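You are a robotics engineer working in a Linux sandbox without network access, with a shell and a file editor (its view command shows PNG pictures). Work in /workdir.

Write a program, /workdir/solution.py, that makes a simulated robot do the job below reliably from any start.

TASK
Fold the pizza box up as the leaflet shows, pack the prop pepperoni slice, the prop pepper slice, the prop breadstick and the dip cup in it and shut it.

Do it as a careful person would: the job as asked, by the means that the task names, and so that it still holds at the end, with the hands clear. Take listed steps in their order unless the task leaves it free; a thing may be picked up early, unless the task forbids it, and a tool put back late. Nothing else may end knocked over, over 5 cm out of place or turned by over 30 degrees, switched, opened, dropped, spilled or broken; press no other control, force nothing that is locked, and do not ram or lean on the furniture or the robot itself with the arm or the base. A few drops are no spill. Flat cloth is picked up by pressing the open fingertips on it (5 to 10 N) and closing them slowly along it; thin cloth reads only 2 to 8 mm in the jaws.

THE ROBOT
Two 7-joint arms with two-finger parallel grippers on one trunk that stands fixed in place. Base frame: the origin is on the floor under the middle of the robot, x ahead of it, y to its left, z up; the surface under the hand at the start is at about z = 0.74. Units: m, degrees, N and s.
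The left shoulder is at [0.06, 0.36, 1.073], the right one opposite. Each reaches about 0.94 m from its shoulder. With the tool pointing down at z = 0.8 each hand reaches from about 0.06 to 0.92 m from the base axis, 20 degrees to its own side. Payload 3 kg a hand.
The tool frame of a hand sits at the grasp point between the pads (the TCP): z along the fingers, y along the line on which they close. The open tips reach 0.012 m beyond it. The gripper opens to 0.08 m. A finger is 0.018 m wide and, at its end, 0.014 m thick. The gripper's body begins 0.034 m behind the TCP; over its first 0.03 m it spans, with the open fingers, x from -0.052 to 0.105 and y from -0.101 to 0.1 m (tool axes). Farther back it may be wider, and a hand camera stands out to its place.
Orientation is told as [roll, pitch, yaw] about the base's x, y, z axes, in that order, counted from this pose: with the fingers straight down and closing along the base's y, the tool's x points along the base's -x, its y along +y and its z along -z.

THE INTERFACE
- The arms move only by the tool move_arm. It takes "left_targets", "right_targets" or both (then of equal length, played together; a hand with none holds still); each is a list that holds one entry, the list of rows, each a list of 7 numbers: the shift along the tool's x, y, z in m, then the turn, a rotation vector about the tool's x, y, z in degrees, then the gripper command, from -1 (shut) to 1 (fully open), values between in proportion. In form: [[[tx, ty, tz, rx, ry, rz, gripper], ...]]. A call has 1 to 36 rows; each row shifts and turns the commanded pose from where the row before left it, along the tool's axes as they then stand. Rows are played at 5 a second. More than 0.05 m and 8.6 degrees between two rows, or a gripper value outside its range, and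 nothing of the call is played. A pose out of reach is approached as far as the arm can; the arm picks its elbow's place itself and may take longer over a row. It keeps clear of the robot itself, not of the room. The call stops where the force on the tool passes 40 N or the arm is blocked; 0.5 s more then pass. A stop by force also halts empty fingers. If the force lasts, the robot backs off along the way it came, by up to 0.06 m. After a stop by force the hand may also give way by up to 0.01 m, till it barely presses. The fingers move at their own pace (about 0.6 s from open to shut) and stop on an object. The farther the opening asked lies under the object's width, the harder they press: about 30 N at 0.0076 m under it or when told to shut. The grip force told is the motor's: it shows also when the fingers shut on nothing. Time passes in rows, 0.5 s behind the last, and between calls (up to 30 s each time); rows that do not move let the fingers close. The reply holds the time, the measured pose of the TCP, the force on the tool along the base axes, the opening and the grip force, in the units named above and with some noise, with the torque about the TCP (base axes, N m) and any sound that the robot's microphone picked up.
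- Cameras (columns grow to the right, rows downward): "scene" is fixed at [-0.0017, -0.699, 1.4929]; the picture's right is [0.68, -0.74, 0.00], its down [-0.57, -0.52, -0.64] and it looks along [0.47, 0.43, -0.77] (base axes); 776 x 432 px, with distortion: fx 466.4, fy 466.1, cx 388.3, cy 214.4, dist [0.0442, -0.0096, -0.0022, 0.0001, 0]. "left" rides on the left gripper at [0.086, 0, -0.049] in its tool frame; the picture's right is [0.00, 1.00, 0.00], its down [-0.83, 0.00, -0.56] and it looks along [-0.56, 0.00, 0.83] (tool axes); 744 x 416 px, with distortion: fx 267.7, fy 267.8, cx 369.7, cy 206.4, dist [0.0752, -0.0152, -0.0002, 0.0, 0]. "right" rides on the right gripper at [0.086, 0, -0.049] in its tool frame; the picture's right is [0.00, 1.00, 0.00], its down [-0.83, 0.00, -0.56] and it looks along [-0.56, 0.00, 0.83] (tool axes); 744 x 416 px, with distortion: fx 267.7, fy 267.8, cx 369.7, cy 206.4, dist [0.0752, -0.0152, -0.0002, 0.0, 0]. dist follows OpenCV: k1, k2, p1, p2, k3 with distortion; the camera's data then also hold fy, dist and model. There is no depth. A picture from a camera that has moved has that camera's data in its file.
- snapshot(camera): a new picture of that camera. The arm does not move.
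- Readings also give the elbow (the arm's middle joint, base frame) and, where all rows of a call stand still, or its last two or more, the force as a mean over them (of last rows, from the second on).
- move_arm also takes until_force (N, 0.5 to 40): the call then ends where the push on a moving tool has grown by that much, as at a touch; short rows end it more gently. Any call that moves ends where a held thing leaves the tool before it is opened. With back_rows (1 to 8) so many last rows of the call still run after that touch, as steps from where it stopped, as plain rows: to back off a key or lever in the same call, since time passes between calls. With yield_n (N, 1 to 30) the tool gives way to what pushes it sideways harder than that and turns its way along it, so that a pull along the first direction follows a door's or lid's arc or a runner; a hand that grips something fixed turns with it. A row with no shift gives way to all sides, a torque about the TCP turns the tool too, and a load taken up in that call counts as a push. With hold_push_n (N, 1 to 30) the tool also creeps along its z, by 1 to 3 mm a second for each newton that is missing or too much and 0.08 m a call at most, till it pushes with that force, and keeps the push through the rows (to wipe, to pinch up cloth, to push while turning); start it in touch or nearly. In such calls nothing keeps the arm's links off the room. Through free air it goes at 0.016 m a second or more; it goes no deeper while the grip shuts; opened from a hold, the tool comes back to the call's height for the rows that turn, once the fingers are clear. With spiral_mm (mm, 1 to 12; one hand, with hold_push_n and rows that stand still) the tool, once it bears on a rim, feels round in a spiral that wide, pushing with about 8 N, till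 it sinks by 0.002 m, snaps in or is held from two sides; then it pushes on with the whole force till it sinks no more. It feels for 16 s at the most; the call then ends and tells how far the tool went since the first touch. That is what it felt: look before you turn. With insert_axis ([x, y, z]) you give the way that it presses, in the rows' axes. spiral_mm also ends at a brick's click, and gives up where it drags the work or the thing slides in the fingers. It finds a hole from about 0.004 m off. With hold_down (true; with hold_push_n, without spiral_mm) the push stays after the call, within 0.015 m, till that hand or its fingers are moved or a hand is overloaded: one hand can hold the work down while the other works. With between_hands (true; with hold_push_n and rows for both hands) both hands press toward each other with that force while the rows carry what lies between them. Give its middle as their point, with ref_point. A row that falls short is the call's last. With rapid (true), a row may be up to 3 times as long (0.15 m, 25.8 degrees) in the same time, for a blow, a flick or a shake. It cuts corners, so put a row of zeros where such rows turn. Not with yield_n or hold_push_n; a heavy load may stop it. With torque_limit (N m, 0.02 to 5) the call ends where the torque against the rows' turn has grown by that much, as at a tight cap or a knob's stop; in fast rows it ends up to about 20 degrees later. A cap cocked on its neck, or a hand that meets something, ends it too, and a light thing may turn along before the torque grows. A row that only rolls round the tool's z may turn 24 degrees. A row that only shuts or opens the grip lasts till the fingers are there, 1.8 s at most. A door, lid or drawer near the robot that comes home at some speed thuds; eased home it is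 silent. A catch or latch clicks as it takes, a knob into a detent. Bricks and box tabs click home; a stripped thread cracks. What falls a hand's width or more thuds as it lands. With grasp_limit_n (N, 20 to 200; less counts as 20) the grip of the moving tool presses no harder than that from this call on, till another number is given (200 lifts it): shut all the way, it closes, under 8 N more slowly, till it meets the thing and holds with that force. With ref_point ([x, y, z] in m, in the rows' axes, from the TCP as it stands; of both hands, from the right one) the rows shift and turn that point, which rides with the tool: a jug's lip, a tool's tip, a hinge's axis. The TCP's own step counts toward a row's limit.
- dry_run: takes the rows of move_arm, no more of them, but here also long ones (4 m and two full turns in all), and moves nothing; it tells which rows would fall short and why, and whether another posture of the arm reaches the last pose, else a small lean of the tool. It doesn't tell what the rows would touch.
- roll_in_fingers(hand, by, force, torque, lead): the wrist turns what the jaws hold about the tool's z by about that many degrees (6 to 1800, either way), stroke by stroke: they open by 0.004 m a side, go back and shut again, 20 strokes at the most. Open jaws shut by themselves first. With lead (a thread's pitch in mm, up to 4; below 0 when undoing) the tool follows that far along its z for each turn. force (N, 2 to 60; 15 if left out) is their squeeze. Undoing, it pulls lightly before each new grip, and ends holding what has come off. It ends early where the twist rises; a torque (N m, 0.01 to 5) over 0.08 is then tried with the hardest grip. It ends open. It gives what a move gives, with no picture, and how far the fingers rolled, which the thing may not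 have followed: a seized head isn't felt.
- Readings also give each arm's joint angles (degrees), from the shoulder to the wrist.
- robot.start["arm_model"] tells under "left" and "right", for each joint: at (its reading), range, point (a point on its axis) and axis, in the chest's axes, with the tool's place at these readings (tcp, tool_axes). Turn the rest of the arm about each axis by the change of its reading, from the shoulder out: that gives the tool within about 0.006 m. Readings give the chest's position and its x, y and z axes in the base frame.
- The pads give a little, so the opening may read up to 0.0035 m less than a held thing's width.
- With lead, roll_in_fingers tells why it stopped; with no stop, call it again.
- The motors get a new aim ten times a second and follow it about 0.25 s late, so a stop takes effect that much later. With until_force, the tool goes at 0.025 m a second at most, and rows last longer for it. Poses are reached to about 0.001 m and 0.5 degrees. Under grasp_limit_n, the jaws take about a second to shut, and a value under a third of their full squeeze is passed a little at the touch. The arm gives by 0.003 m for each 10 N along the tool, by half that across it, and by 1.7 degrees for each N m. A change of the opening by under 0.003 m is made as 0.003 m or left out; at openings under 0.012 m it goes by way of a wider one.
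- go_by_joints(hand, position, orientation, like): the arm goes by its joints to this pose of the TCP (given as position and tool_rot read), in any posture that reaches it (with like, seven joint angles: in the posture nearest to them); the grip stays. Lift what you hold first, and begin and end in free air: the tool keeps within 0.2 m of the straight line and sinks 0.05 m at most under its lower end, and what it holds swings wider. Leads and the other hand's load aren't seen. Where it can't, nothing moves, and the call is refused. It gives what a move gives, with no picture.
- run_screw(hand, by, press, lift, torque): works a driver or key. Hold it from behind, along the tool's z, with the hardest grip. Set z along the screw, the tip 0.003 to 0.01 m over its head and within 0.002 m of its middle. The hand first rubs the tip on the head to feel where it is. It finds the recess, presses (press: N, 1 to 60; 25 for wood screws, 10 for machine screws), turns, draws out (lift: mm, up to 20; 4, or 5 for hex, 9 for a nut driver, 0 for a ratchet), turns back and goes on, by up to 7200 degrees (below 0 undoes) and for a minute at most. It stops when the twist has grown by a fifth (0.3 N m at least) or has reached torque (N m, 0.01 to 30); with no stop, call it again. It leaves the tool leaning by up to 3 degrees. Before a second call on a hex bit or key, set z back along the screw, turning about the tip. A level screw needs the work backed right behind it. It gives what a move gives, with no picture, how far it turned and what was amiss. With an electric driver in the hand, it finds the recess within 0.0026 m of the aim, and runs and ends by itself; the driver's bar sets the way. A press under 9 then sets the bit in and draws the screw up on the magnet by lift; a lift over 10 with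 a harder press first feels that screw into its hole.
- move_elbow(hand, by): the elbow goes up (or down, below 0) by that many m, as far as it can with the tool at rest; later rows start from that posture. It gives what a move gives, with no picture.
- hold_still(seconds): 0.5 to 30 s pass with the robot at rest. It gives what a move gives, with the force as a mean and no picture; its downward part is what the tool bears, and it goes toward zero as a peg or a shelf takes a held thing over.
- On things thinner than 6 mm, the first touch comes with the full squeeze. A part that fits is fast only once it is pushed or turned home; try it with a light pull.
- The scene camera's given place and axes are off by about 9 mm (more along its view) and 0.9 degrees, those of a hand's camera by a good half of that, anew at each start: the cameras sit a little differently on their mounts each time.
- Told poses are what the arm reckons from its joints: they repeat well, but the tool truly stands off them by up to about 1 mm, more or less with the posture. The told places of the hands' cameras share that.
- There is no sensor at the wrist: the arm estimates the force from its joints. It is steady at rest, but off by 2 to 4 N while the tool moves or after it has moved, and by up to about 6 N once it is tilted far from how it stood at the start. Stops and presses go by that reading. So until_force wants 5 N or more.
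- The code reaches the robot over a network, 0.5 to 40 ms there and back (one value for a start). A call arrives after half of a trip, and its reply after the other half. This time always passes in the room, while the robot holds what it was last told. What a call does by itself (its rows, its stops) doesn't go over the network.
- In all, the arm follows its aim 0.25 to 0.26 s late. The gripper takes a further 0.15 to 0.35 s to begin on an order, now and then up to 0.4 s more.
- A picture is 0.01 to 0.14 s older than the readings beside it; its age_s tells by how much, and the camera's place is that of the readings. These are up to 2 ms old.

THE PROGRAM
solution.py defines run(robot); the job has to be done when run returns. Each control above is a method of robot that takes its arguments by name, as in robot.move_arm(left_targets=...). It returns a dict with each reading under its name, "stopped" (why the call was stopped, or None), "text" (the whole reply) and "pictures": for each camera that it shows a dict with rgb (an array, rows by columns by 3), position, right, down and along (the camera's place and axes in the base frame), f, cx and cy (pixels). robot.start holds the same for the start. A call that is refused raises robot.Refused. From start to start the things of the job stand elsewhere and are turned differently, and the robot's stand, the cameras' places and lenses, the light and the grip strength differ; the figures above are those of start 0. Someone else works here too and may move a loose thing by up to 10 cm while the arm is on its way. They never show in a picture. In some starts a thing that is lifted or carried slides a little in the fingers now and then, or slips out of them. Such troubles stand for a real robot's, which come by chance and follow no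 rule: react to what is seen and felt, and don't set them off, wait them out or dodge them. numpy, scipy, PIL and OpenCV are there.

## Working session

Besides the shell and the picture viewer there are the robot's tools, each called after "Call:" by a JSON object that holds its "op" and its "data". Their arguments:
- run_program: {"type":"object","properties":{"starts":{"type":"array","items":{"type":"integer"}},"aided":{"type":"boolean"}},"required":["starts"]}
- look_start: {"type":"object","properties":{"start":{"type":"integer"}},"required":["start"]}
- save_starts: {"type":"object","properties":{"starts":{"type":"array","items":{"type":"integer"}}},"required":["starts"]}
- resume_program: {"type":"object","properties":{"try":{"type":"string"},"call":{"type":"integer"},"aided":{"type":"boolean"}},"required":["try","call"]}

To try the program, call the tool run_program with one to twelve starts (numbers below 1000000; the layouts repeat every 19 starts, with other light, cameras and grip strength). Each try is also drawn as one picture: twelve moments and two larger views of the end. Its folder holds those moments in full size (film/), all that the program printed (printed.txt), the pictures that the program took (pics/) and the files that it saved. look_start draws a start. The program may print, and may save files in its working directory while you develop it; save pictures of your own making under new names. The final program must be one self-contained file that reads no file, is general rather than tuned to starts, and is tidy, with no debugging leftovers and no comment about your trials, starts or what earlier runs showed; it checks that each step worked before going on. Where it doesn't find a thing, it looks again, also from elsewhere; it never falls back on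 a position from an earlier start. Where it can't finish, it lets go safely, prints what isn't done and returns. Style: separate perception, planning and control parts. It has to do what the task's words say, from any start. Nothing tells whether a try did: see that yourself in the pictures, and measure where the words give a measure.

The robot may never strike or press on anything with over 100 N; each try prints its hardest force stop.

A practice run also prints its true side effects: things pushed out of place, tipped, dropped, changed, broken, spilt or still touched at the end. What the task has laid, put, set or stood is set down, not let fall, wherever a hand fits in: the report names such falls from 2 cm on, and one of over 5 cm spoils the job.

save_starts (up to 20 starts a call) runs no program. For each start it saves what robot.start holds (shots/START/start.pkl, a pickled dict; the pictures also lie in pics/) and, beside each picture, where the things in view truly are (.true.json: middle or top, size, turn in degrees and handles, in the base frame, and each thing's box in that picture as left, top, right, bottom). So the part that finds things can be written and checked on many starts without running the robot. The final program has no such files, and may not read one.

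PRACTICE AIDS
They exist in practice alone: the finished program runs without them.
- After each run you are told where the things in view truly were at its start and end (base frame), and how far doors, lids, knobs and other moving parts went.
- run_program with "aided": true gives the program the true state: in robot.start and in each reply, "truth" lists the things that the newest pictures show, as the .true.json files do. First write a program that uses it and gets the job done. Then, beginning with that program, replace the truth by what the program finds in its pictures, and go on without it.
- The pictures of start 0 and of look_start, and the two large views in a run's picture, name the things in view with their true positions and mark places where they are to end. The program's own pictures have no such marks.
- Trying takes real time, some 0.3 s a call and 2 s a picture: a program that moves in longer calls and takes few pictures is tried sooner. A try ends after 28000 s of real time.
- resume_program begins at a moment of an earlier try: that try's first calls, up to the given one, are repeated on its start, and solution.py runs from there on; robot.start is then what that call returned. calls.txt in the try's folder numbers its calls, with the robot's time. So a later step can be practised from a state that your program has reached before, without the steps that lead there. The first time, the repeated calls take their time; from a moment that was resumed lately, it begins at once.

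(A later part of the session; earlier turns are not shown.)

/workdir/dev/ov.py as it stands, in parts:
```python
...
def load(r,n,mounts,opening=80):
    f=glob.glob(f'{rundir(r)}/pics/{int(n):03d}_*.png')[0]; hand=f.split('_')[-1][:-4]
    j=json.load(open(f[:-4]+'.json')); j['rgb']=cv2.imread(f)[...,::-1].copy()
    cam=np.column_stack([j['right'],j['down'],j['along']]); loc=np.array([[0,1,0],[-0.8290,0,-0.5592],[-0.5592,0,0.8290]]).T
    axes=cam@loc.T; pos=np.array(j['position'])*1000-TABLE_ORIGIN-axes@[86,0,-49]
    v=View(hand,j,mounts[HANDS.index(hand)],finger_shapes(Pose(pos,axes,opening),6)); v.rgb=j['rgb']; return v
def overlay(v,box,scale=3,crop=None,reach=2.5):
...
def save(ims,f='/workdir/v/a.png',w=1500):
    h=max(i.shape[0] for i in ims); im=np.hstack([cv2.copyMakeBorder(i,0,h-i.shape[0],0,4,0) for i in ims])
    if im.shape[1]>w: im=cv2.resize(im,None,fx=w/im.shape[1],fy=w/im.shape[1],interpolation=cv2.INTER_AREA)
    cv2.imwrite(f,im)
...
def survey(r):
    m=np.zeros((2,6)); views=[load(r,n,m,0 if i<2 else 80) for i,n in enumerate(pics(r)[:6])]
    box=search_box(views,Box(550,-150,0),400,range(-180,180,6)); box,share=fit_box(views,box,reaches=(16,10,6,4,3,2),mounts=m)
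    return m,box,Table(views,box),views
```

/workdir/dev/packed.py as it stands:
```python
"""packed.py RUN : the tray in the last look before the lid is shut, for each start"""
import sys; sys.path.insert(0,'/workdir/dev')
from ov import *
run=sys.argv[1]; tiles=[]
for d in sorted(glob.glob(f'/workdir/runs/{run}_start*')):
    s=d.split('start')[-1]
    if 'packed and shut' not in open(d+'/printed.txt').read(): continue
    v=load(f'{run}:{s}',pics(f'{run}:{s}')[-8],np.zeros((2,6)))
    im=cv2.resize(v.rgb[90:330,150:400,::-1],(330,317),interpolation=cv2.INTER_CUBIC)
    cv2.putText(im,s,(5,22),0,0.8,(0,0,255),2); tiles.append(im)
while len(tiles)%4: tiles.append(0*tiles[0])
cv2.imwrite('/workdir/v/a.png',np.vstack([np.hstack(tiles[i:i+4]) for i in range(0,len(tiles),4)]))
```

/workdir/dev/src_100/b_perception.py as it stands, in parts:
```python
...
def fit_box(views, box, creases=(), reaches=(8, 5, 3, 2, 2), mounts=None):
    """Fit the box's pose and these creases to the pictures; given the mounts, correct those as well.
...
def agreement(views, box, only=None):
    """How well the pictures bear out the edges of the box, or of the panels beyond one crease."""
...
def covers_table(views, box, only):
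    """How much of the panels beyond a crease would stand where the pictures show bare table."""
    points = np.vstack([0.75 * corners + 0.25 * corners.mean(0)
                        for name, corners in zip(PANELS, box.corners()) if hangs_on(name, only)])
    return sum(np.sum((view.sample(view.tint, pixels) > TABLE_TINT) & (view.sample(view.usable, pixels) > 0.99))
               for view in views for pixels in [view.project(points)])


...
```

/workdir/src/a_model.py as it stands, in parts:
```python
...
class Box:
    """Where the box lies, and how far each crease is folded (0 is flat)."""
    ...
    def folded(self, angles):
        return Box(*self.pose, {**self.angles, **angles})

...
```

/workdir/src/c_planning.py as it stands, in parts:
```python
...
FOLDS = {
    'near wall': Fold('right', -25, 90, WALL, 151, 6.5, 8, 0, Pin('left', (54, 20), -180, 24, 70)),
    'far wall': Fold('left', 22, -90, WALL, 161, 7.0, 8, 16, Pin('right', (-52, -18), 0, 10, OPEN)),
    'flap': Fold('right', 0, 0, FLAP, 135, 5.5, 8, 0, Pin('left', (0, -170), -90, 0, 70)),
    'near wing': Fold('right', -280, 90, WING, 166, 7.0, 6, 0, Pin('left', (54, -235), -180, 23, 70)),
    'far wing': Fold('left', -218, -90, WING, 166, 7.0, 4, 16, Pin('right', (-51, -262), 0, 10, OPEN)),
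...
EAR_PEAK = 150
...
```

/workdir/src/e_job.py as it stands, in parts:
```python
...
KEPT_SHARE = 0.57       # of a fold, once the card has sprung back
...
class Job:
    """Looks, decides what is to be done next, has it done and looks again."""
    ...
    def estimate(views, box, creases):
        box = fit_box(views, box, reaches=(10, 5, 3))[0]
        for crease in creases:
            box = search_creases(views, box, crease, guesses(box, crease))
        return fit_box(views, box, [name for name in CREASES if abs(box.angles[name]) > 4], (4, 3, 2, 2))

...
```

```bash
cd /workdir && python dev/packed.py 112; cp v/a.png v/packed112.png; ls runs/112_start164/pics | tail -24 | grep png; sed -n '/^class Job/,/def approach/p' src/e_job.py
```

```text
256_right.png
280_left.png
281_right.png
284_right.png
300_left.png
301_right.png
305_right.png
321_left.png
322_right.png
325_right.png
341_left.png
342_right.png
class Job:
    """Looks, decides what is to be done next, has it done and looks again."""

    def __init__(self, robot):
        self.arms = Arms(robot)
        self.hands = Hands(self.arms)
        self.box = self.table = self.places = None
        self.props, self.packed, self.in_sight, self.doubts = {}, set(), set(), []

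    def steps(self):
        return [('find the blank and the props', self.survey),
                ('lay the blank out', self.lay_out),
                ('fetch the props', self.fetch_props),
                ('fold the side walls', self.fold_sides),
                ('fold the ears', self.fold_ears),
                ('fold the front wall', self.fold_front),
                ('fold the flap and the wings', self.fold_lid_rim),
                ('stand the lid up', self.raise_lid),
                ('pack the props', self.pack),
                ('shut the box', self.shut)]

    # --- Looking

    def views_from(self, poses):
        self.hands.go(poses, self.box or Box(0, 0, 0))
        return [self.arms.view(hand) for hand in poses]

    def notice(self, views, wanted='', grid=Grid((550, 50), 560, 1.5)):
        """Take note of the props not yet packed that the views show; is the wanted one among them?

        A slice that lies face down is taken for the wanted one.
        """
        seen = best_sightings(views, grid, self.box, self.table.edge_room(grid.points) > 4,
                              [self.props[kind] for kind in self.packed])
        if 'slice' in seen and 'slice' in wanted:
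            seen.setdefault(wanted, seen['slice']._replace(kind=wanted))
        for kind in (seen.keys() & KINDS.keys()) - self.packed:
            self.props[kind] = seen[kind]
            self.in_sight.add(kind)
        return wanted in seen

    def survey(self):
        views = []
        for wide in (0, 1, -0.6):
            for poses in survey_poses(wide):
                views += self.views_from(poses)
            box = search_box(views[-6:], Box(550, -150, 0), 400, range(-180, 180, 6))
            self.arms.mounts[:] = 0
            box, share = fit_box(views, box, reaches=(16, 10, 6, 4, 3, 2), mounts=self.arms.mounts)
            if share > 0.55:
                self.box, self.table = box, Table(views, box)
                self.hands.table = self.table
                self.places = working_places(self.table)
                self.notice(views)
                if len(self.props) == len(KINDS):
                    return
            views = views if share > 0.55 else []
        raise Unfinished('the blank or a prop is nowhere to be seen')

    def calibrate(self):
        views = [view for poses in calibration_poses(self.box) + [viewing_poses(self.box)]
                 for view in self.views_from(poses)]
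        mounts = self.arms.mounts.copy()
        box, share = fit_box(views, self.box, reaches=(8, 5, 3, 2, 2), mounts=self.arms.mounts)
        if share < 0.65:
            self.arms.mounts[:] = mounts
            raise Setback('the close views of the blank do not agree')
        self.box = box

    def look(self, *creases):
        """See where the box is now, and how these creases stand."""
        for higher in (0, 0, 60, 110):
            poses = {hand: shifted(pose, higher * Z) for hand, pose in viewing_poses(self.box).items()}
            views = self.views_from(poses)
            box, share = self.estimate(views, self.box, creases)
            if share < 0.6:
                found = search_box(views, box, 150 + higher, range(-48, 49, 4))
                found = fit_box(views, found, reaches=(16, 10, 6, 4))[0]
                box, share = max((box, share), self.estimate(views, found, creases), key=lambda e: e[1])
            if share > 0.45:
                moved = np.linalg.norm((box.pose - self.box.pose) * [1, 1, 3])
                self.box = box
                if moved < 50:
                    self.notice(views[:1])
                    return
        raise Unfinished('the box is not to be seen')

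    @staticmethod
    def estimate(views, box, creases):
        box = fit_box(views, box, reaches=(10, 5, 3))[0]
        for crease in creases:
            box = search_creases(views, box, crease, guesses(box, crease))
        return fit_box(views, box, [name for name in CREASES if abs(box.angles[name]) > 4], (4, 3, 2, 2))

    def find_prop(self, kind):
        """Look for a prop in the tray, then all over the table."""
        for rounds in [[tray_view(self.box)]] + [survey_poses(wide) for wide in (0, 1, -0.6)]:
            if self.notice([view for poses in rounds for view in self.views_from(poses)], kind):
                return
        raise Unseen(f'the {kind} is nowhere to be seen')

    # --- Trying

    def achieve(self, what, is_done, action, creases=(), tries=4):
        """Repeat an action, which is told the number of its try, until a look shows that it is done."""
        for attempt in range(tries):
            if is_done():
                return
            try:
                action(attempt)
            except Setback as setback:
                print(f'{what}: {setback}')
                self.hands.back_off()
            self.look(*creases)
        if not is_done():
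            raise Unfinished(f'could not {what}')

    def stands(self, name):
        return self.box.angles[name] > LEAST_ANGLE[name.split()[-1]]

    def front_state(self):
        curl = self.box.angles['wall top'] + self.box.angles['inner wall']
        if curl > 130 and self.stands('front wall'):
            return 'rolled'
        return 'curled' if curl > 60 and self.box.angles['front wall'] > 30 else 'flat'

    # --- Keeping the box and the props where the hands can work

    def places_ahead(self):
        return self.places[2 if self.stands('near wing') else 1 if self.front_state() == 'rolled' else 0:]

    def others(self, kind):
        return [prop for name, prop in self.props.items() if name != kind]

    def grasp_for(self, kind, hands=HANDS):
        return plan_grasp(self.props[kind], self.box, self.others(kind), self.table, hands)

    def approach(self, kind):
```

```bash
cd /workdir && sed -n '/^def fit_box/,/^def [a-z_]*props\|^class Table/p' src/b_perception.py | head -150; grep -n "^def \|^class " src/b_perception.py
```

```text
def fit_box(views, box, creases=(), reaches=(8, 5, 3, 2, 2), mounts=None):
    """Fit the box's pose and these creases to the pictures; given the mounts, correct those as well.

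    Returns the box and the share of its expected edge points that were found.
    """
    first, share = box, 0.0
    for reach in reaches:
        slopes, offsets, expected = [], [], 0
        for view in views:
            edges = EDGES.visible(view, box)
            if edges:
                offset, found = measure_edges(view, edges, reach)
                slopes.append(edge_slopes(view, box, edges, creases)[found])
                offsets.append(offset[found])
                expected += len(found)
        if sum(map(len, offsets)) < 20:
            return first, 0.0
        slopes, offsets = np.vstack(slopes), np.concatenate(offsets)
        drift = [*(box.pose - first.pose), *(box.angles[c] - first.angles[c] for c in creases)]
        spread = [30, 30, 10] + [4] * len(creases)
        if mounts is None:
            slopes = slopes[:, :len(drift)]
        else:
            drift, spread = drift + [*mounts.ravel()], spread + [*MOUNT_SPREAD] * len(HANDS)
        stiffness = 1 / np.square(spread)
        step = np.zeros(len(drift))
        for scale in (reach, reach / 2, reach / 4, reach / 4):
            weights = 1 / (1 + ((offsets - slopes @ step) / scale) ** 2)
            step = np.linalg.solve(slopes.T * weights @ slopes + np.diag(stiffness),
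                                   slopes.T @ (weights * offsets) - stiffness * drift)
        share = np.sum(np.abs(offsets - slopes @ step) < 1.3) / expected
        box = box.moved_to(box.pose + step[:3]).folded(
            {c: box.angles[c] + d for c, d in zip(creases, step[3:])})
        if mounts is not None:
            mounts += step[-mounts.size:].reshape(mounts.shape)
    return box, share


def agreement(views, box, only=None):
    """How well the pictures bear out the edges of the box, or of the panels beyond one crease."""
    total = 0.0
    for view in views:
        edges = EDGES.visible(view, box, only)
        if edges:
            offset, found = measure_edges(view, edges, 2.5)
            total += np.sum(found * np.exp(-0.5 * (offset / 1.5) ** 2) - 0.3)
    return total


def covers_table(views, box, only):
    """How much of the panels beyond a crease would stand where the pictures show bare table."""
    points = np.vstack([0.75 * corners + 0.25 * corners.mean(0)
                        for name, corners in zip(PANELS, box.corners()) if hangs_on(name, only)])
    return sum(np.sum((view.sample(view.tint, pixels) > TABLE_TINT) & (view.sample(view.usable, pixels) > 0.99))
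               for view in views for pixels in [view.project(points)])


def search_creases(views, box, crease, guesses):
    """The box with the guess (angles by crease, all beyond this one) that suits the pictures clearly best."""
    boxes = [box] + [box.folded(guess) for guess in guesses]
    return max(boxes, key=lambda b: agreement(views, b, crease) - 2 * covers_table(views, b, crease) + 5 * (b is box))


def search_box(views, box, reach, turns, step=6.0):
    """The place near the box's where its outline best matches what is not table."""
    size = step * int(470 / step)
    area, patch = Grid(box.origin, reach + size, step), Grid(box.origin, size, step)
    seen = [np.float32(np.where(tint > TABLE_TINT, -1, 1) * usable)
            for tint, usable in (view.from_above(area) for view in views)]
    best = (-np.inf, box.pose)
    for angle in turns:
        corners = box.moved_to(box.pose + [0, 0, angle]).corners()
        score = 0
        for view, image in zip(views, seen):
            shape = patch.paint([view.on_table(c) for c in corners])
            core = 1 - patch.grown(1 - shape, 30)
            pattern = np.float32(2.0 * shape - patch.grown(shape, 30) - 0.7 * core)
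            score = score + cv2.matchTemplate(image, pattern, cv2.TM_CCORR)
        _, top, _, cell = cv2.minMaxLoc(score)
        shift = (np.array(cell) - (len(score) - 1) / 2) * step
        best = max(best, (top, box.pose + [*shift, angle]), key=lambda b: b[0])
    return box.moved_to(best[1])


# --- The props and the table ------------------------------------------------------------

CUP_TOP, CUP_RING = 26, 19.5
BEARINGS = np.array([heading(a)[:2] for a in range(0, 360, 3)]).T


def fit_prop(view, outline, prop):
    """Lay the outline of a prop over one seen from above."""
    extent = (outline @ BEARINGS).max(0)

    def misfit(guess):
        swell = guess[3]
        gaps = (view.on_table(prop._replace(pose=guess[:3]).hull) @ BEARINGS).max(0) + swell - extent
        return np.append(gaps, 5 * swell)

    middle, _, angle = cv2.minAreaRect(np.float32(outline))
    best = min((least_squares(misfit, [*middle, angle + extra, 0], max_nfev=20)
                for extra in range(0, 360 if prop.tumbled else 180, 90)), key=lambda fit: fit.cost)
    return prop._replace(pose=best.x[:3], misfit=np.sqrt(np.mean(best.fun ** 2)))


def name_slice(view, prop):
    """Tell the slices apart by their topping: green rings or red discs. One that lies face down has no name."""
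    topping = np.array([(x, y, prop.z + 16) for x in np.arange(-20, 21, 1.0) for y in np.arange(-29, 30, 1.0)])
    pixels = view.project(topping @ turn(Z, prop.pose[2]).T + raised(prop.pose[:2], 0))
    low, quarter, high = np.percentile(view.sample(view.greenness, pixels), [8, 25, 92])
    kind, least_contrast = ('pepper slice', 0.1) if quarter > PEPPER_GREEN else ('pepperoni slice', 0.3)
    return prop._replace(kind=kind if high - low > least_contrast else 'slice')


def find_props(view, grid, box, within, known=()):
13:class View:
72:class Grid:
109:class EdgeModel:
183:def measure_edges(view, edges, reach):
205:def edge_slopes(view, box, edges, creases):
222:def fit_box(views, box, creases=(), reaches=(8, 5, 3, 2, 2), mounts=None):
260:def agreement(views, box, only=None):
271:def covers_table(views, box, only):
279:def search_creases(views, box, crease, guesses):
285:def search_box(views, box, reach, turns, step=6.0):
312:def fit_prop(view, outline, prop):
327:def name_slice(view, prop):
336:def find_props(view, grid, box, within, known=()):
366:def find_cup_on_card(view, box):
390:def filled_share(view, prop):
398:def best_sightings(views, grid, box, within, known=()):
412:class Table:
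```

View /workdir/runs/112_start164/pics/341_left.png

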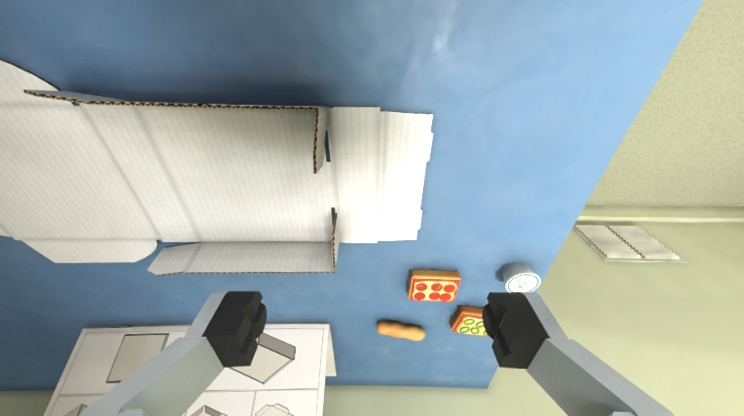

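```bash
cd /workdir && sed -n '/^def guesses/,/^def /p' src/*.py; sed -n '/^def viewing_poses/,/^def /p' src/*.py; grep -n "LEAST_ANGLE =" -A2 src/*.py; sed -n 13,70p src/b_perception.py; sed -n 109,203p src/b_perception.py; cat dev/ov.py | head -40; ls runs/112_start164/pics | grep png | tr '\n' ' ' | sed 's/.png//g; s/_left/L/g; s/_right/R/g'
```

```text
def guesses(box, crease):
    """The states of the panels beyond a crease among which a look chooses."""
    ears = [name for name in CREASES if PANELS[name].parent == crease and 'ear' in name.split()]
    if ears and max(box.angles[ear] for ear in ears) < 20:
        return [{crease: a, **dict.fromkeys(ears, -bent)} for a in range(0, 100, 3) for bent in (0, 6, 12, 17)
                if a > 60 or not bent]
    if crease == 'front wall':
        return [dict(zip(FRONT, (a, *shape))) for a in range(0, 100, 4) for shape in FRONT_SHAPES]
    if crease == 'back wall':
        return [{'back wall': min(90, 0.78 * total) + d, 'lid': total - min(90, 0.78 * total) - d}
                for total in range(0, 188, 2) for d in (-20, -10, 0) if min(90, 0.78 * total) + d >= 0]
    return [{crease: a} for a in range(0, 130, 3)]


class Job:
    """Looks, decides what is to be done next, has it done and looks again."""

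    def __init__(self, robot):
        self.arms = Arms(robot)
        self.hands = Hands(self.arms)
        self.box = self.table = self.places = None
        self.props, self.packed, self.in_sight, self.doubts = {}, set(), set(), []

    def steps(self):
        return [('find the blank and the props', self.survey),
                ('lay the blank out', self.lay_out),
                ('fetch the props', self.fetch_props),
                ('fold the side walls', self.fold_sides),
                ('fold the ears', self.fold_ears),
                ('fold the front wall', self.fold_front),
                ('fold the flap and the wings', self.fold_lid_rim),
                ('stand the lid up', self.raise_lid),
                ('pack the props', self.pack),
                ('shut the box', self.shut)]

    # --- Looking

    def views_from(self, poses):
        self.hands.go(poses, self.box or Box(0, 0, 0))
        return [self.arms.view(hand) for hand in poses]

    def notice(self, views, wanted='', grid=Grid((550, 50), 560, 1.5)):
        """Take note of the props not yet packed that the views show; is the wanted one among them?

        A slice that lies face down is taken for the wanted one.
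        """
        seen = best_sightings(views, grid, self.box, self.table.edge_room(grid.points) > 4,
                              [self.props[kind] for kind in self.packed])
        if 'slice' in seen and 'slice' in wanted:
            seen.setdefault(wanted, seen['slice']._replace(kind=wanted))
        for kind in (seen.keys() & KINDS.keys()) - self.packed:
            self.props[kind] = seen[kind]
            self.in_sight.add(kind)
        return wanted in seen

    def survey(self):
        views = []
        for wide in (0, 1, -0.6):
            for poses in survey_poses(wide):
                views += self.views_from(poses)
            box = search_box(views[-6:], Box(550, -150, 0), 400, range(-180, 180, 6))
            self.arms.mounts[:] = 0
            box, share = fit_box(views, box, reaches=(16, 10, 6, 4, 3, 2), mounts=self.arms.mounts)
            if share > 0.55:
                self.box, self.table = box, Table(views, box)
                self.hands.table = self.table
                self.places = working_places(self.table)
                self.notice(views)
                if len(self.props) == len(KINDS):
                    return
            views = views if share > 0.55 else []
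        raise Unfinished('the blank or a prop is nowhere to be seen')

    def calibrate(self):
        views = [view for poses in calibration_poses(self.box) + [viewing_poses(self.box)]
                 for view in self.views_from(poses)]
        mounts = self.arms.mounts.copy()
        box, share = fit_box(views, self.box, reaches=(8, 5, 3, 2, 2), mounts=self.arms.mounts)
        if share < 0.65:
            self.arms.mounts[:] = mounts
            raise Setback('the close views of the blank do not agree')
        self.box = box

    def look(self, *creases):
        """See where the box is now, and how these creases stand."""
        for higher in (0, 0, 60, 110):
            poses = {hand: shifted(pose, higher * Z) for hand, pose in viewing_poses(self.box).items()}
            views = self.views_from(poses)
            box, share = self.estimate(views, self.box, creases)
            if share < 0.6:
                found = search_box(views, box, 150 + higher, range(-48, 49, 4))
                found = fit_box(views, found, reaches=(16, 10, 6, 4))[0]
                box, share = max((box, share), self.estimate(views, found, creases), key=lambda e: e[1])
            if share > 0.45:
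                moved = np.linalg.norm((box.pose - self.box.pose) * [1, 1, 3])
                self.box = box
                if moved < 50:
                    self.notice(views[:1])
                    return
        raise Unfinished('the box is not to be seen')

    @staticmethod
    def estimate(views, box, creases):
        box = fit_box(views, box, reaches=(10, 5, 3))[0]
        for crease in creases:
            box = search_creases(views, box, crease, guesses(box, crease))
        return fit_box(views, box, [name for name in CREASES if abs(box.angles[name]) > 4], (4, 3, 2, 2))

    def find_prop(self, kind):
        """Look for a prop in the tray, then all over the table."""
        for rounds in [[tray_view(self.box)]] + [survey_poses(wide) for wide in (0, 1, -0.6)]:
            if self.notice([view for poses in rounds for view in self.views_from(poses)], kind):
                return
        raise Unseen(f'the {kind} is nowhere to be seen')

    # --- Trying

    def achieve(self, what, is_done, action, creases=(), tries=4):
        """Repeat an action, which is told the number of its try, until a look shows that it is done."""
        for attempt in range(tries):
            if is_done():
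                return
            try:
                action(attempt)
            except Setback as setback:
                print(f'{what}: {setback}')
                self.hands.back_off()
            self.look(*creases)
        if not is_done():
            raise Unfinished(f'could not {what}')

    def stands(self, name):
        return self.box.angles[name] > LEAST_ANGLE[name.split()[-1]]

    def front_state(self):
        curl = self.box.angles['wall top'] + self.box.angles['inner wall']
        if curl > 130 and self.stands('front wall'):
            return 'rolled'
        return 'curled' if curl > 60 and self.box.angles['front wall'] > 30 else 'flat'

    # --- Keeping the box and the props where the hands can work

    def places_ahead(self):
        return self.places[2 if self.stands('near wing') else 1 if self.front_state() == 'rolled' else 0:]

    def others(self, kind):
        return [prop for name, prop in self.props.items() if name != kind]

    def grasp_for(self, kind, hands=HANDS):
        return plan_grasp(self.props[kind], self.box, self.others(kind), self.table, hands)

    def approach(self, kind):
        """Go above a prop, look at it from there and return its grasp."""
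        for _ in range(4):
            place, grasp = self.props[kind].pose[:2], self.grasp_for(kind)
            if grasp is None:
                self.find_prop(kind)
                continue
            self.hands.go_above(grasp, self.box)
            if not self.notice([self.arms.view(grasp.hand)], kind, Grid(place, 260, 1.2)):
                self.find_prop(kind)
            elif np.linalg.norm(self.props[kind].pose[:2] - place) < 12:
                again = self.grasp_for(kind, [grasp.hand])
                if again:
                    if Rotation.from_matrix(grasp.pose.axes.T @ again.pose.axes).magnitude() > np.radians(32):
                        self.hands.go_above(again, self.box)
                    return again
        raise Setback(f'no hand can get at the {kind}')

    def move_prop(self, grasp, goal, opening):
        prop, hand = self.props[goal.kind], grasp.hand
        pose = carried_to(grasp, prop, goal)
        height = 34 if max(self.box.angles.values()) < 10 else 64
        self.hands.pick_up(prop, grasp, height - prop.z)
        way = [standoff(self.arms.command[hand], self.table)]
        if self.box.holds(goal):
            way.append(before_lid(self.box, way[0]))
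        self.hands.carry(hand, way + [shifted(pose, (height - goal.z) * Z)])
        self.hands.set_down(hand, pose, min(OPEN, opening))
        self.props[goal.kind] = goal
        self.in_sight.discard(goal.kind)

    def park(self, kind, grasp):
        room = working_room(self.box, self.places_ahead(), self.table.grid)
        goal = plan_parking(grasp, self.props[kind], self.box, self.others(kind), room, self.table)
        if goal is None:
            raise Unfinished(f'there is no room for the {kind}')
        self.move_prop(grasp, goal, grasp.width + 14)

    def in_the_way(self):
        """The props that lie in the working room."""
        grid = self.table.grid
        room = grid.distance(working_room(self.box, self.places_ahead(), grid))
        return [kind for kind, prop in self.props.items()
                if kind not in self.packed and grid.look_up(room, prop.hull).min() < 4]

    def clear_room(self):
        def park_all(_):
            for kind in sorted(self.in_the_way(), key=lambda name: -self.props[name].pose[1]):
                self.park(kind, self.approach(kind))

        self.achieve('clear the props away', lambda: not self.in_the_way(), park_all, tries=5)

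    def keep_place(self):
        """Clear the working room, and bring the box to its place if it is not there."""
        def is_there():
            return np.all(np.abs(self.box.pose - goal) < [14, 18, 4])

        def bring(_):
            self.clear_room()
            if self.stands('near wall'):
                self.hands.drag(self.box, 'front wall' if self.front_state() == 'rolled' else 'near wall', goal)
                self.box = self.box.moved_to(goal)
                return
            scene = self.box, goal, self.table, self.props.values()
            push = plan_push(*scene, failed) or plan_push(*scene)
            if push is None:
                raise Unfinished('the blank cannot be pushed to where both hands reach it')
            failed.append((push.hand, push.spot))
            self.hands.push(push.hand, push.path, self.box)
            failed.pop()
            self.box = push.result

        goal, failed = self.places_ahead()[0], []
        self.clear_room()
        self.achieve('bring the box to its place', is_there, bring, tries=12)

    # --- The steps

    def lay_out(self):
        def measure(attempt):
            self.calibrate()
            measured.append(attempt)

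        measured = []
        self.look()
        self.keep_place()
        self.achieve('measure the blank', lambda: measured, measure)

    def fetch_props(self):
        """Bring outlying props within easy reach while the blank is still flat."""
        def is_outlying(kind):
            return (kind not in fetched and self.grasp_for(kind)
                    and not plan_grasp(self.props[kind], self.box, [], self.table).upright)

        def fetch(_):
            for kind in filter(is_outlying, KINDS):
                self.park(kind, self.approach(kind))
                fetched.add(kind)

        fetched = set()
        self.achieve('fetch the props', lambda: not any(map(is_outlying, KINDS)), fetch, tries=5)

    def fold(self, name):
        def action(attempt):
            self.keep_place()
            self.hands.fold(self.box, name, min(attempt, 2), 4 * attempt if self.box.angles[name] > 60 else 0)
            self.box = self.box.folded({name: KEPT_SHARE * FOLDS[name].peak})

        self.achieve(f'fold the {name}', lambda: self.stands(name), action, [name], tries=5)

    def fold_sides(self):
        self.fold('near wall')
        self.fold('far wall')

    def fold_ears(self):
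        for end in ('front', 'back'):
            ears = [f'{side} {end} ear' for side in ('far', 'near')]

            def action(attempt):
                self.keep_place()
                self.hands.fold_ears(self.box, end, [ear for ear in ears if not self.stands(ear)], 5 * attempt)

            self.achieve(f'fold the {end} ears', lambda: all(map(self.stands, ears)), action, ears)

    def fold_front(self):
        def action(_):
            if self.front_state() != 'rolled':
                self.keep_place()
            self.hands.fold_front(self.box, self.front_state())
            self.box = self.box.folded(TRAY_LOCKED)
            presses.append(self.arms.clicks)
            if self.arms.clicks >= 2:
                loose.clear()

        def is_locked():
            return not loose or (len(presses) >= 3 and self.front_state() == 'rolled')

        presses, loose = [], ['near wall', 'far wall', 'front wall']
        self.achieve('lock the front wall', is_locked, action, loose, tries=6)

    def fold_lid_rim(self):
        for name in ('flap', 'near wing', 'far wing'):
            self.fold(name)

    def lid_angle(self):
        return self.box.angles['back wall'] + self.box.angles['lid']

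    def raise_lid(self):
        def action(_):
            self.keep_place()
            self.hands.raise_lid(self.box)
            self.box = self.box.folded({'back wall': 40, 'lid': 11})

        self.achieve('stand the lid up', lambda: self.lid_angle() > 40, action, ['back wall'])

    def pack(self):
        for kind in KINDS:
            self.put_in(kind)
            self.packed.add(kind)

    def put_in(self, kind):
        """Set a prop down in the tray. One that has fallen in is set down anew if a hand can get at it."""
        def is_in():
            return (kind in self.in_sight and self.box.holds(self.props[kind])
                    and ('laid' in progress or not self.grasp_for(kind)))

        def action(_):
            grasp = self.approach(kind)
            if not grasp.upright:
                self.park(kind, grasp)
                return
            goal = plan_packing(grasp, self.props[kind], self.box, self.others(kind))
            if goal is None:
                raise Unfinished(f'there is no room in the tray for the {kind}')
            progress.add('taken')
            self.move_prop(grasp, goal, grasp.width + 6)
            progress.add('laid')
            self.notice([self.arms.view(grasp.hand)], kind, Grid(self.box.origin, 200, 1.2))

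        progress = set()
        try:
            self.achieve(f'pack the {kind}', is_in, action, ['back wall'], tries=6)
        except Unseen:
            if not progress:
                raise
            self.doubts.append(f'the {kind} was taken to the tray and is off the table, but cannot be made out in it')

    def shut(self):
        def is_shut():
            return self.lid_angle() > 175

        def bring_over(_):
            self.raise_lid()
            self.hands.shut_lid(self.box)

        def seat(attempt):
            self.hands.seat_lid(self.box)
            presses.append(attempt)

        presses = []
        self.achieve('shut the lid', is_shut, bring_over, ['back wall'])
        self.achieve('seat the lid', lambda: presses and is_shut(), seat, ['back wall'])


def run(robot):
def viewing_poses(box):
    """Poses from which the two cameras show the whole box."""
    lid_is_up = box.angles['back wall'] > 15
    return {'left': on_box(box, (-80, 140, 228), hand_axes(0), OPEN),
            'right': on_box(box, (-80, -380, 280) if lid_is_up else (-80, -260, 228), hand_axes(0), OPEN)}


def tray_view(box):
src/e_job.py:11:LEAST_ANGLE = {'wall': 74, 'ear': 72, 'flap': 70, 'wing': 88}
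src/e_job.py-12-
src/e_job.py-13-
class View:
    """A picture of a hand camera. mount is that camera's error of place and axes, shared by its views."""

    def __init__(self, hand, picture, mount, fingers):
        self.hand, self.mount = hand, mount
        self.told_position = np.asarray(picture['position']) * 1000 - TABLE_ORIGIN
        told = np.column_stack([picture['right'], picture['down'], picture['along']])
        self.told_axes = Rotation.from_matrix(told).as_matrix()
        self.focal = np.array([picture['f'], picture.get('fy', picture['f'])])
        self.centre = np.array([picture['cx'], picture['cy']])
        self.distortion = picture.get('dist', np.zeros(5))
        rgb = np.float32(picture['rgb'])
        self.red = rgb[..., 0].copy()
        self.usable = np.ones(self.red.shape, np.float32)
        for finger in fingers:
            outline = cv2.convexHull(np.int32(self.project(finger)))
            cv2.fillConvexPoly(self.usable, outline, 0)
        soft = cv2.blur(rgb, (3, 3)) + 4
        tint, greenness = np.log(soft[..., 2] / soft[..., 0]), np.log(soft[..., 1] / soft[..., 0])
        table = (self.usable > 0) & (tint > np.percentile(tint[self.usable > 0], 98) - 0.12)
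        self.tint, self.greenness = tint - np.median(tint[table]), greenness - np.median(greenness[table])

    @property
    def position(self):
        return self.told_position + self.told_axes @ self.mount[:3]

    @property
    def axes(self):
        return self.told_axes @ cv2.Rodrigues(np.radians(self.mount[3:]))[0]

    def project(self, points):
        """Pixels of points of the table frame; far outside the picture for points behind the lens."""
        local = (points - self.position) @ self.axes
        depth = np.maximum(local[..., 2], 1e-3)
        x, y = local[..., 0] / depth, local[..., 1] / depth
        r = np.minimum(x * x + y * y, 3.5)
        k1, k2, p1, p2, k3 = self.distortion
        scale = 1 + r * (k1 + r * (k2 + r * k3))
        x, y = np.clip(x, -9, 9), np.clip(y, -9, 9)
        bent = np.stack([x * scale + 2 * p1 * x * y + p2 * (r + 2 * x * x),
                         y * scale + p1 * (r + 2 * y * y) + 2 * p2 * x * y], -1)
        return bent * self.focal + self.centre

    def sample(self, image, pixels):
        pixels = np.float32(pixels)
        flat = pixels.reshape(-1, pixels.shape[-2], 2)
        return cv2.remap(image, flat, None, cv2.INTER_LINEAR).reshape(pixels.shape[:-1])

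    def from_above(self, grid):
        """The tint, and where it is seen, over a grid on the table."""
        pixels = self.project(raised(grid.points, 0))
        return self.sample(self.tint, pixels), self.sample(self.usable, pixels) > 0.99

    def on_table(self, points):
        """Where points seem to lie on the table, seen from this camera."""
        eye = self.position
        return eye[:2] + (points[:, :2] - eye[:2]) * (eye[2] / np.maximum(eye[2] - points[:, 2:], 30))

class EdgeModel:
    """Points along the edges of the panels, and the planes that bound each panel."""

    def __init__(self, spacing=9.0):
        points, tangents, owners = [], [], []
        self.planes = np.zeros((len(PANELS), 9, 4))
        self.planes[..., 3] = 1
        self.white = np.ones((len(PANELS), 9), bool)
        for i, (name, panel) in enumerate(PANELS.items()):
            self.planes[i, :2] = [(0, 0, 1, CARD), (0, 0, -1, 0)]
            joined = [panel] * bool(panel.parent) + [p for p in PANELS.values() if p.parent == name]
            for k, (a, b) in enumerate(zip(panel.outline, np.roll(panel.outline, -1, 0))):
                tangent = raised(unit(b - a), 0)
                normal = np.cross(tangent, Z)
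                self.planes[i, 2 + k] = (*normal, normal[:2] @ a)
                self.white[i, 2 + k] = any(np.abs((np.array([a, b]) - p.crease[:2]) @ p.outward[:2]).max() < 0.1
                                           for p in joined)
                count = int(np.linalg.norm(b - a) / spacing)
                for share in (np.arange(count) + 0.5) / max(count, 1):
                    for z in (0, CARD):
                        points.append(raised(a + share * (b - a), z))
                        tangents.append(tangent)
                        owners.append(i)
        self.points, self.tangents, self.owners = np.array(points), np.array(tangents), np.array(owners)
        self.carried = {crease: np.array([hangs_on(name, crease) for name in PANELS]) for crease in CREASES}

    def cast(self, axes, origins, eye, targets):
        """What the rays from the eye to the targets meet first: is it the box, is it white, how far."""
        normals = np.einsum('pij,pkj->pki', axes, self.planes[..., :3])
        room = self.planes[..., 3] - np.einsum('pki,pi->pk', normals, eye - origins)
        closing = (np.float32(targets - eye) @ np.float32(normals.reshape(-1, 3).T)).reshape(-1, *room.shape)
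        reach = np.float32(room) / np.where(closing == 0, np.float32(1e-9), closing)
        entries = np.where(closing < 0, reach, np.float32(0))
        entry, leaving = entries.max(2), np.where(closing >= 0, reach, np.float32(9)).min(2)
        entry = np.where((entry < leaving) & (entry > 0), entry, np.inf)
        rays, first = np.arange(len(targets)), entry.argmin(1)
        hit = np.isfinite(entry[rays, first])
        return hit, hit & self.white[first, entries[rays, first].argmax(1)], entry[rays, first]

    def visible(self, view, box, only=None):
        """The edge points that a view should show as white card next to a cut edge or the table."""
        axes, origins = map(np.array, zip(*box.frames().values()))
        chosen = np.ones(len(self.owners), bool) if only is None else self.carried[only][self.owners]
        owners = self.owners[chosen]
        points = np.einsum('nij,nj->ni', axes[owners], self.points[chosen]) + origins[owners]
        tangents = np.einsum('nij,nj->ni', axes[owners], self.tangents[chosen])
        keep = view.sample(view.usable, view.project(points)[:, None] + SURROUND).min(1) > 0.99
        owners, points, tangents = owners[keep], points[keep], tangents[keep]
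        if not len(points):
            return None
        eye = view.position
        across = unit(np.cross(points - eye, tangents))
        pixel = ((points - eye) @ view.axes[:, 2] / view.focal[0])[:, None] * across
        offsets = np.array([-2.0, -0.1, 0.1, 0.8, -0.8, 2.0])[:, None, None]
        hit, white, depth = (a.reshape(len(offsets), -1) for a in
                             self.cast(axes, origins, eye, (points + offsets * pixel).reshape(-1, 3)))
        forward = white[0] & white[1] & ~white[2] & ~white[3]
        backward = white[5] & white[2] & ~white[1] & ~white[4]
        keep = (forward | backward) & (np.minimum(depth[1], depth[2]) > 0.985)
        if not keep.any():
            return None
        outward = np.where(forward[:, None], across, -across)[keep]
        points, pixels = points[keep], view.project(points[keep])
        along = unit(view.project(points + tangents[keep]) - pixels)
        normals = along[:, ::-1] * [1, -1]
        normals *= np.sign(np.sum(normals * (view.project(points + outward) - pixels), 1))[:, None]
        return Edges(owners[keep], points, pixels, normals, ~np.where(forward, hit[5], hit[0])[keep])


Edges = namedtuple('Edges', 'owners points pixels normals on_table')
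SURROUND = np.array([(-4, -4), (-4, 4), (4, -4), (4, 4)])
EDGES = EdgeModel()


def measure_edges(view, edges, reach):
    """For each edge point: how many pixels out a step from bright to dark lies, and whether there is one."""
    steps = np.arange(-reach - 3, reach + 3.1, 0.5)
    lines = edges.pixels[:, None] + steps[:, None] * edges.normals[:, None]
    aside = edges.normals[:, None, ::-1] * [1, -1]
    red = np.mean([view.sample(view.red, lines + k * aside) for k in (-2, -1, 0, 1, 2)], 0)
    table = view.sample(view.tint, lines) > TABLE_TINT
    drop = red[:, 4:-8] - red[:, 8:-4]
    contrast = drop / (red[:, 4:-8] + 10)
    good = (contrast > 0.1) & ~table[:, :-12]
    good[:, 1:-1] &= (drop[:, 1:-1] >= drop[:, :-2]) & (drop[:, 1:-1] >= drop[:, 2:])
    good[:, [0, -1]] = False
    if reach > 4:
        good &= table[:, 12:] | ~edges.on_table[:, None]
    offsets = steps[6:-6]
    merit = good * np.minimum(contrast, 0.3) * np.exp(-0.5 * (offsets / reach) ** 2)
    rows, best = np.arange(len(merit)), np.clip(merit.argmax(1), 1, len(offsets) - 2)
    before, peak, after = (drop[rows, best + k] for k in (-1, 0, 1))
    fine = 0.25 * (after - before) / np.maximum(2 * peak - before - after, 1e-3)
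    return offsets[best] + np.clip(fine, -0.5, 0.5), merit.max(1) > 0

"""ov.py RUN STATE pic... : load views, helper for overlays"""
import sys,glob,json,pickle,cv2,numpy as np
G={}
exec(''.join(open(f).read() for f in sorted(glob.glob('/workdir/src/*.py'))),G); globals().update({k:v for k,v in G.items() if not k.startswith('__')})
np.set_printoptions(precision=1,suppress=True,linewidth=200)
def rundir(r): return glob.glob(f'/workdir/runs/{r.split(":")[0]}_start{r.split(":")[1] if ":" in r else "*"}')[0]
def state(r,n):
    st=pickle.load(open(f'{rundir(r)}/state_{n}.pkl','rb')); st['box']=Box(*st['pose'],st['angles']); return st
def table(r):
    t=Table.__new__(Table); t.__dict__.update(pickle.load(open(f'{rundir(r)}/table.pkl','rb'))); t.grid=Grid((550,-100),800,4.0); return t
def load(r,n,mounts,opening=80):
    f=glob.glob(f'{rundir(r)}/pics/{int(n):03d}_*.png')[0]; hand=f.split('_')[-1][:-4]
    j=json.load(open(f[:-4]+'.json')); j['rgb']=cv2.imread(f)[...,::-1].copy()
    cam=np.column_stack([j['right'],j['down'],j['along']]); loc=np.array([[0,1,0],[-0.8290,0,-0.5592],[-0.5592,0,0.8290]]).T
    axes=cam@loc.T; pos=np.array(j['position'])*1000-TABLE_ORIGIN-axes@[86,0,-49]
    v=View(hand,j,mounts[HANDS.index(hand)],finger_shapes(Pose(pos,axes,opening),6)); v.rgb=j['rgb']; return v
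def overlay(v,box,scale=3,crop=None,reach=2.5):
    im=cv2.resize(v.rgb[...,::-1],None,fx=scale,fy=scale,interpolation=cv2.INTER_CUBIC)
    e=EDGES.visible(v,box)
    if e:
        off,found=measure_edges(v,e,reach)
        for p,f,o in zip(e.pixels,found,off): cv2.circle(im,tuple(np.int32((p+0.5)*scale)),1,(0,200,0) if f and abs(o)<1.3 else (0,0,255),-1)
        if crop is None:
            lo,hi=e.pixels.min(0)-12,e.pixels.max(0)+12; crop=(*np.maximum(lo,0),*hi)
    if crop is not None:
        a=np.int32(np.array(crop)*scale); im=im[a[1]:a[3],a[0]:a[2]]
    return im
def save(ims,f='/workdir/v/a.png',w=1500):
    h=max(i.shape[0] for i in ims); im=np.hstack([cv2.copyMakeBorder(i,0,h-i.shape[0],0,4,0) for i in ims])
    if im.shape[1]>w: im=cv2.resize(im,None,fx=w/im.shape[1],fy=w/im.shape[1],interpolation=cv2.INTER_AREA)
    cv2.imwrite(f,im)
def pics(r): return sorted(int(f.split('/')[-1].split('_')[0]) for f in glob.glob(rundir(r)+'/pics/*.png') if 'scene' not in f and not f.split('/')[-1].startswith('000'))
def survey(r):
    m=np.zeros((2,6)); views=[load(r,n,m,0 if i<2 else 80) for i,n in enumerate(pics(r)[:6])]
    box=search_box(views,Box(550,-150,0),400,range(-180,180,6)); box,share=fit_box(views,box,reaches=(16,10,6,4,3,2),mounts=m)
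    return m,box,Table(views,box),views
000L 000R 000_scene 004L 005R 010L 011R 017L 018R 025L 026R 029L 031L 043L 045L 057L 059L 068L 069R 074R 086L 087R 090R 101L 102R 107R 118L 119R 122R 132L 133R 138R 149L 150R 154L 155R 161L 162R 166L 167R 172L 173R 177L 178R 180L 182L 195L 196R 199R 202L 224L 225R 229R 252L 253R 256R 280L 281R 284R 300L 301R 305R 321L 322R 325R 341L 342R 
```

```bash
cd /workdir && cat > dev/t164.py <<'E'
import sys; sys.path.insert(0,'/workdir/dev')
from ov import *
r='112:164'
m,box,tab,views=survey(r)
box=Box(502,-97,0)
V=lambda *n:[load(r,k,m) for k in n]
box=fit_box(V(149,150),box,reaches=(16,10,6,4))[0]
box,s=fit_box(V(154,155,161,162,166,167,172,173),box,reaches=(8,5,3,2,2),mounts=m); print(box.pose,s,m)
def show(b,s): print(b.pose,round(s,2),{k:round(v) for k,v in b.angles.items() if abs(v)>1})
box,s=Job.estimate(V(177,178),box,()); show(box,s)
for name,p in (('near wall',(195,196)),('far wall',(224,225))):
    box=box.folded({name:KEPT_SHARE*FOLDS[name].peak}); box,s=Job.estimate(V(*p),box,[name]); show(box,s)
ears=['far front ear','near front ear']
for p in ((252,253),(280,281),(300,301),(321,322),(341,342)):
    box,s=Job.estimate(V(*p),box,ears); show(box,s)
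pickle.dump((m,box.pose,box.angles),open('/tmp/b164.pkl','wb'))
save([overlay(v,box,2) for v in V(341,342)])
E
python dev/t164.py; sed -n '175,302p' runs/112_start164/calls.txt | grep -c hold
```

```text
[502.  -96.7  -0.6] 0.9408181026979983 [[-1.3  2.3  1.1 -0.  -0.1 -0.2]
 [ 3.5  1.2 -8.1  0.   0.5 -0.6]]
[502.  -96.6  -0.6] 0.96 {}
[501.8 -96.6  -0.5] 0.96 {'near wall': 3}
[503.1 -96.    0.1] 0.69 {'near wall': 3}
[502.7 -95.5   0.6] 0.53 {'near wall': 3}
[502.6 -95.2   0.6] 0.5 {'near wall': 3}
[502.3 -95.4   0.6] 0.52 {'near wall': 3, 'near front ear': 80}
[502.  -95.2   0.6] 0.52 {'near wall': 3, 'near front ear': 80}
[502.  -95.4   0.5] 0.53 {'near wall': 3, 'near front ear': 81}
9
```

```bash
cd /workdir && python - <<'E'
import re
s=open('dev/t164.py').read()
s=s.replace("(('near wall',(195,196)),('far wall',(224,225)))","(('near wall',(224,225)),('far wall',(252,253)))").replace("((252,253),(280,281)","((280,281)")
open('dev/t164.py','w').write(s)
E
python dev/t164.py
```

```text
[502.  -96.7  -0.6] 0.9408181026979983 [[-1.3  2.3  1.1 -0.  -0.1 -0.2]
 [ 3.5  1.2 -8.1  0.   0.5 -0.6]]
[502.  -96.6  -0.6] 0.96 {}
[503.5 -96.    0. ] 0.84 {'near wall': 85}
[503.  -95.4   0.6] 0.84 {'near wall': 85, 'far wall': 87, 'far back ear': -11, 'far front ear': -11}
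[502.8 -95.3   0.6] 0.68 {'near wall': 84, 'far wall': 82, 'far back ear': -11, 'far front ear': 88}
[502.5 -95.5   0.6] 0.67 {'near wall': 82, 'far wall': 82, 'far back ear': -11, 'far front ear': 88}
[502.1 -95.3   0.6] 0.66 {'near wall': 81, 'far wall': 82, 'far back ear': -11, 'far front ear': 89}
[501.9 -95.5   0.6] 0.85 {'near wall': 76, 'far wall': 82, 'far back ear': -12, 'far front ear': 88}
```

View /workdir/v/a.png

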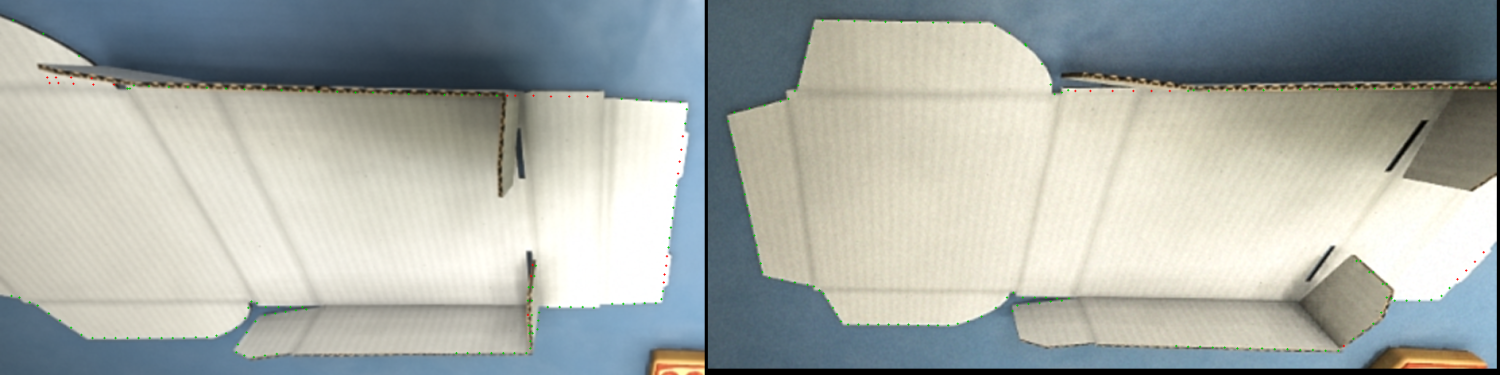

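```bash
cd /workdir && cat > dev/t164b.py <<'E'
import sys,time; sys.path.insert(0,'/workdir/dev')
from ov import *
r='112:164'
m,pose,ang=pickle.load(open('/tmp/b164.pkl','rb'))
V=lambda *n:[load(r,k,m) for k in n]
print({k:KEPT_SHARE*f.peak for k,f in FOLDS.items()}, EAR_PEAK)
sc=lambda vs,b,c: agreement(vs,b,c)-2*covers_table(vs,b,c)
vs=V(224,225); b=Box(503.5,-96,0)
for bent in (0,6,12,17):
    print(bent,[f'{a}:{sc(vs,b.folded({"near wall":a,"near front ear":-bent,"near back ear":-bent}),"near wall"):.0f}' for a in range(70,92,1)])
b0=Box(*pose,ang)
for p in ((280,281),(341,342)):
    vs=V(*p); print(p)
    for a in range(72,88,2):
        b=b0.folded({'near wall':a,'near back ear':-7})
        s=[sc(vs,b.folded({'near front ear':e}),'near front ear') for e in range(0,130,3)]
        e=3*int(np.argmax(s)); print(a,'ear0 %.0f best'%s[0],e,'%.0f'%max(s),'wall %.0f'%sc(vs,b.folded({'near front ear':e}),'near wall'), 'at 87..102',np.round(s[29:35]))
save([overlay(v,b0.folded({'near wall':76.5,'near back ear':-7,'near front ear':98}),2) for v in V(341,342)])
E
python dev/t164b.py; sed -n 150,200p runs/112_start164/calls.txt | awk '{printf "%s:%.1f%s ", $1, $2-p, substr($4,1,1); p=$2}'
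```

```text
{'near wall': 86.07, 'far wall': 91.77, 'flap': 76.94999999999999, 'near wing': 94.61999999999999, 'far wing': 94.61999999999999} 150
0 ['70:-21', '71:-7', '72:7', '73:15', '74:8', '75:6', '76:4', '77:6', '78:18', '79:14', '80:10', '81:9', '82:12', '83:28', '84:56', '85:66', '86:47', '87:15', '88:-2', '89:-4', '90:-7', '91:-7']
6 ['70:-34', '71:-21', '72:-4', '73:6', '74:4', '75:8', '76:5', '77:6', '78:11', '79:8', '80:8', '81:9', '82:20', '83:48', '84:86', '85:100', '86:75', '87:33', '88:9', '89:5', '90:4', '91:2']
12 ['70:-51', '71:-41', '72:-26', '73:-21', '74:-25', '75:-19', '76:-16', '77:-15', '78:-8', '79:-11', '80:-12', '81:-14', '82:-7', '83:13', '84:46', '85:61', '86:52', '87:26', '88:11', '89:6', '90:2', '91:-3']
17 ['70:-51', '71:-43', '72:-27', '73:-22', '74:-29', '75:-29', '76:-26', '77:-24', '78:-15', '79:-18', '80:-18', '81:-16', '82:-14', '83:5', '84:37', '85:51', '86:40', '87:10', '88:-4', '89:-4', '90:-3', '91:-6']
(280, 281)
72 ear0 -7 best 90 6 wall -14 at 87..102 [ 2.  6.  0. -1. -3. -3.]
74 ear0 1 best 90 8 wall 19 at 87..102 [ 2.  8.  2.  0. -2. -2.]
76 ear0 0 best 90 7 wall 5 at 87..102 [ 2.  7.  2. -1. -2. -2.]
78 ear0 0 best 90 8 wall 10 at 87..102 [ 2.  8.  3. -0. -2. -2.]
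80 ear0 1 best 90 9 wall 72 at 87..102 [ 2.  9.  2. -1. -2. -2.]
82 ear0 0 best 90 8 wall 64 at 87..102 [ 3.  8.  3. -1. -2. -3.]
84 ear0 1 best 90 7 wall 18 at 87..102 [ 1.  7.  3. -1. -2. -3.]
86 ear0 1 best 90 6 wall 11 at 87..102 [-0.  6.  4. -1. -2. -2.]
(341, 342)
72 ear0 -5 best 99 8 wall 17 at 87..102 [-2.  0.  1.  4.  8.  2.]
74 ear0 1 best 99 8 wall 26 at 87..102 [-2. -1. -1.  2.  8.  3.]
76 ear0 -2 best 99 9 wall 46 at 87..102 [-3. -2. -1.  1.  9.  3.]
78 ear0 -0 best 99 7 wall 34 at 87..102 [-4. -2. -2.  1.  7.  4.]
80 ear0 1 best 102 5 wall 23 at 87..102 [-4. -3. -2. -0.  5.  5.]
82 ear0 1 best 102 6 wall 19 at 87..102 [-4. -3. -1. -1.  2.  6.]
84 ear0 1 best 102 5 wall 14 at 87..102 [-4. -2. -1. -2. -0.  5.]
86 ear0 1 best 102 4 wall 11 at 87..102 [-3. -2. -1. -2. -3.  4.]
150:221.9s 151:3.2m 152:0.0s 153:1.8m 154:0.0s 155:1.7m 156:2.5m 157:0.9m 158:3.7m 159:2.2m 160:1.7m 161:1.7m 162:0.7m 163:1.1m 164:2.9m 165:0.0s 166:0.0s 167:5.9m 168:2.1m 169:0.0s 170:1.2m 171:1.5m 172:0.0s 173:1.3m 174:1.9m 175:1.3m 176:0.7m 177:1.1m 178:2.1m 179:2.5m 180:3.5h 181:1.3m 182:1.9m 183:6.9m 184:10.5h 185:1.5m 186:1.6m 187:1.1m 188:0.7m 189:1.9m 190:5.5m 191:0.0s 192:0.0s 193:4.0m 194:2.1m 195:0.0s 196:1.2m 197:2.1m 198:1.3m 199:1.1m 200:1.8m 
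```

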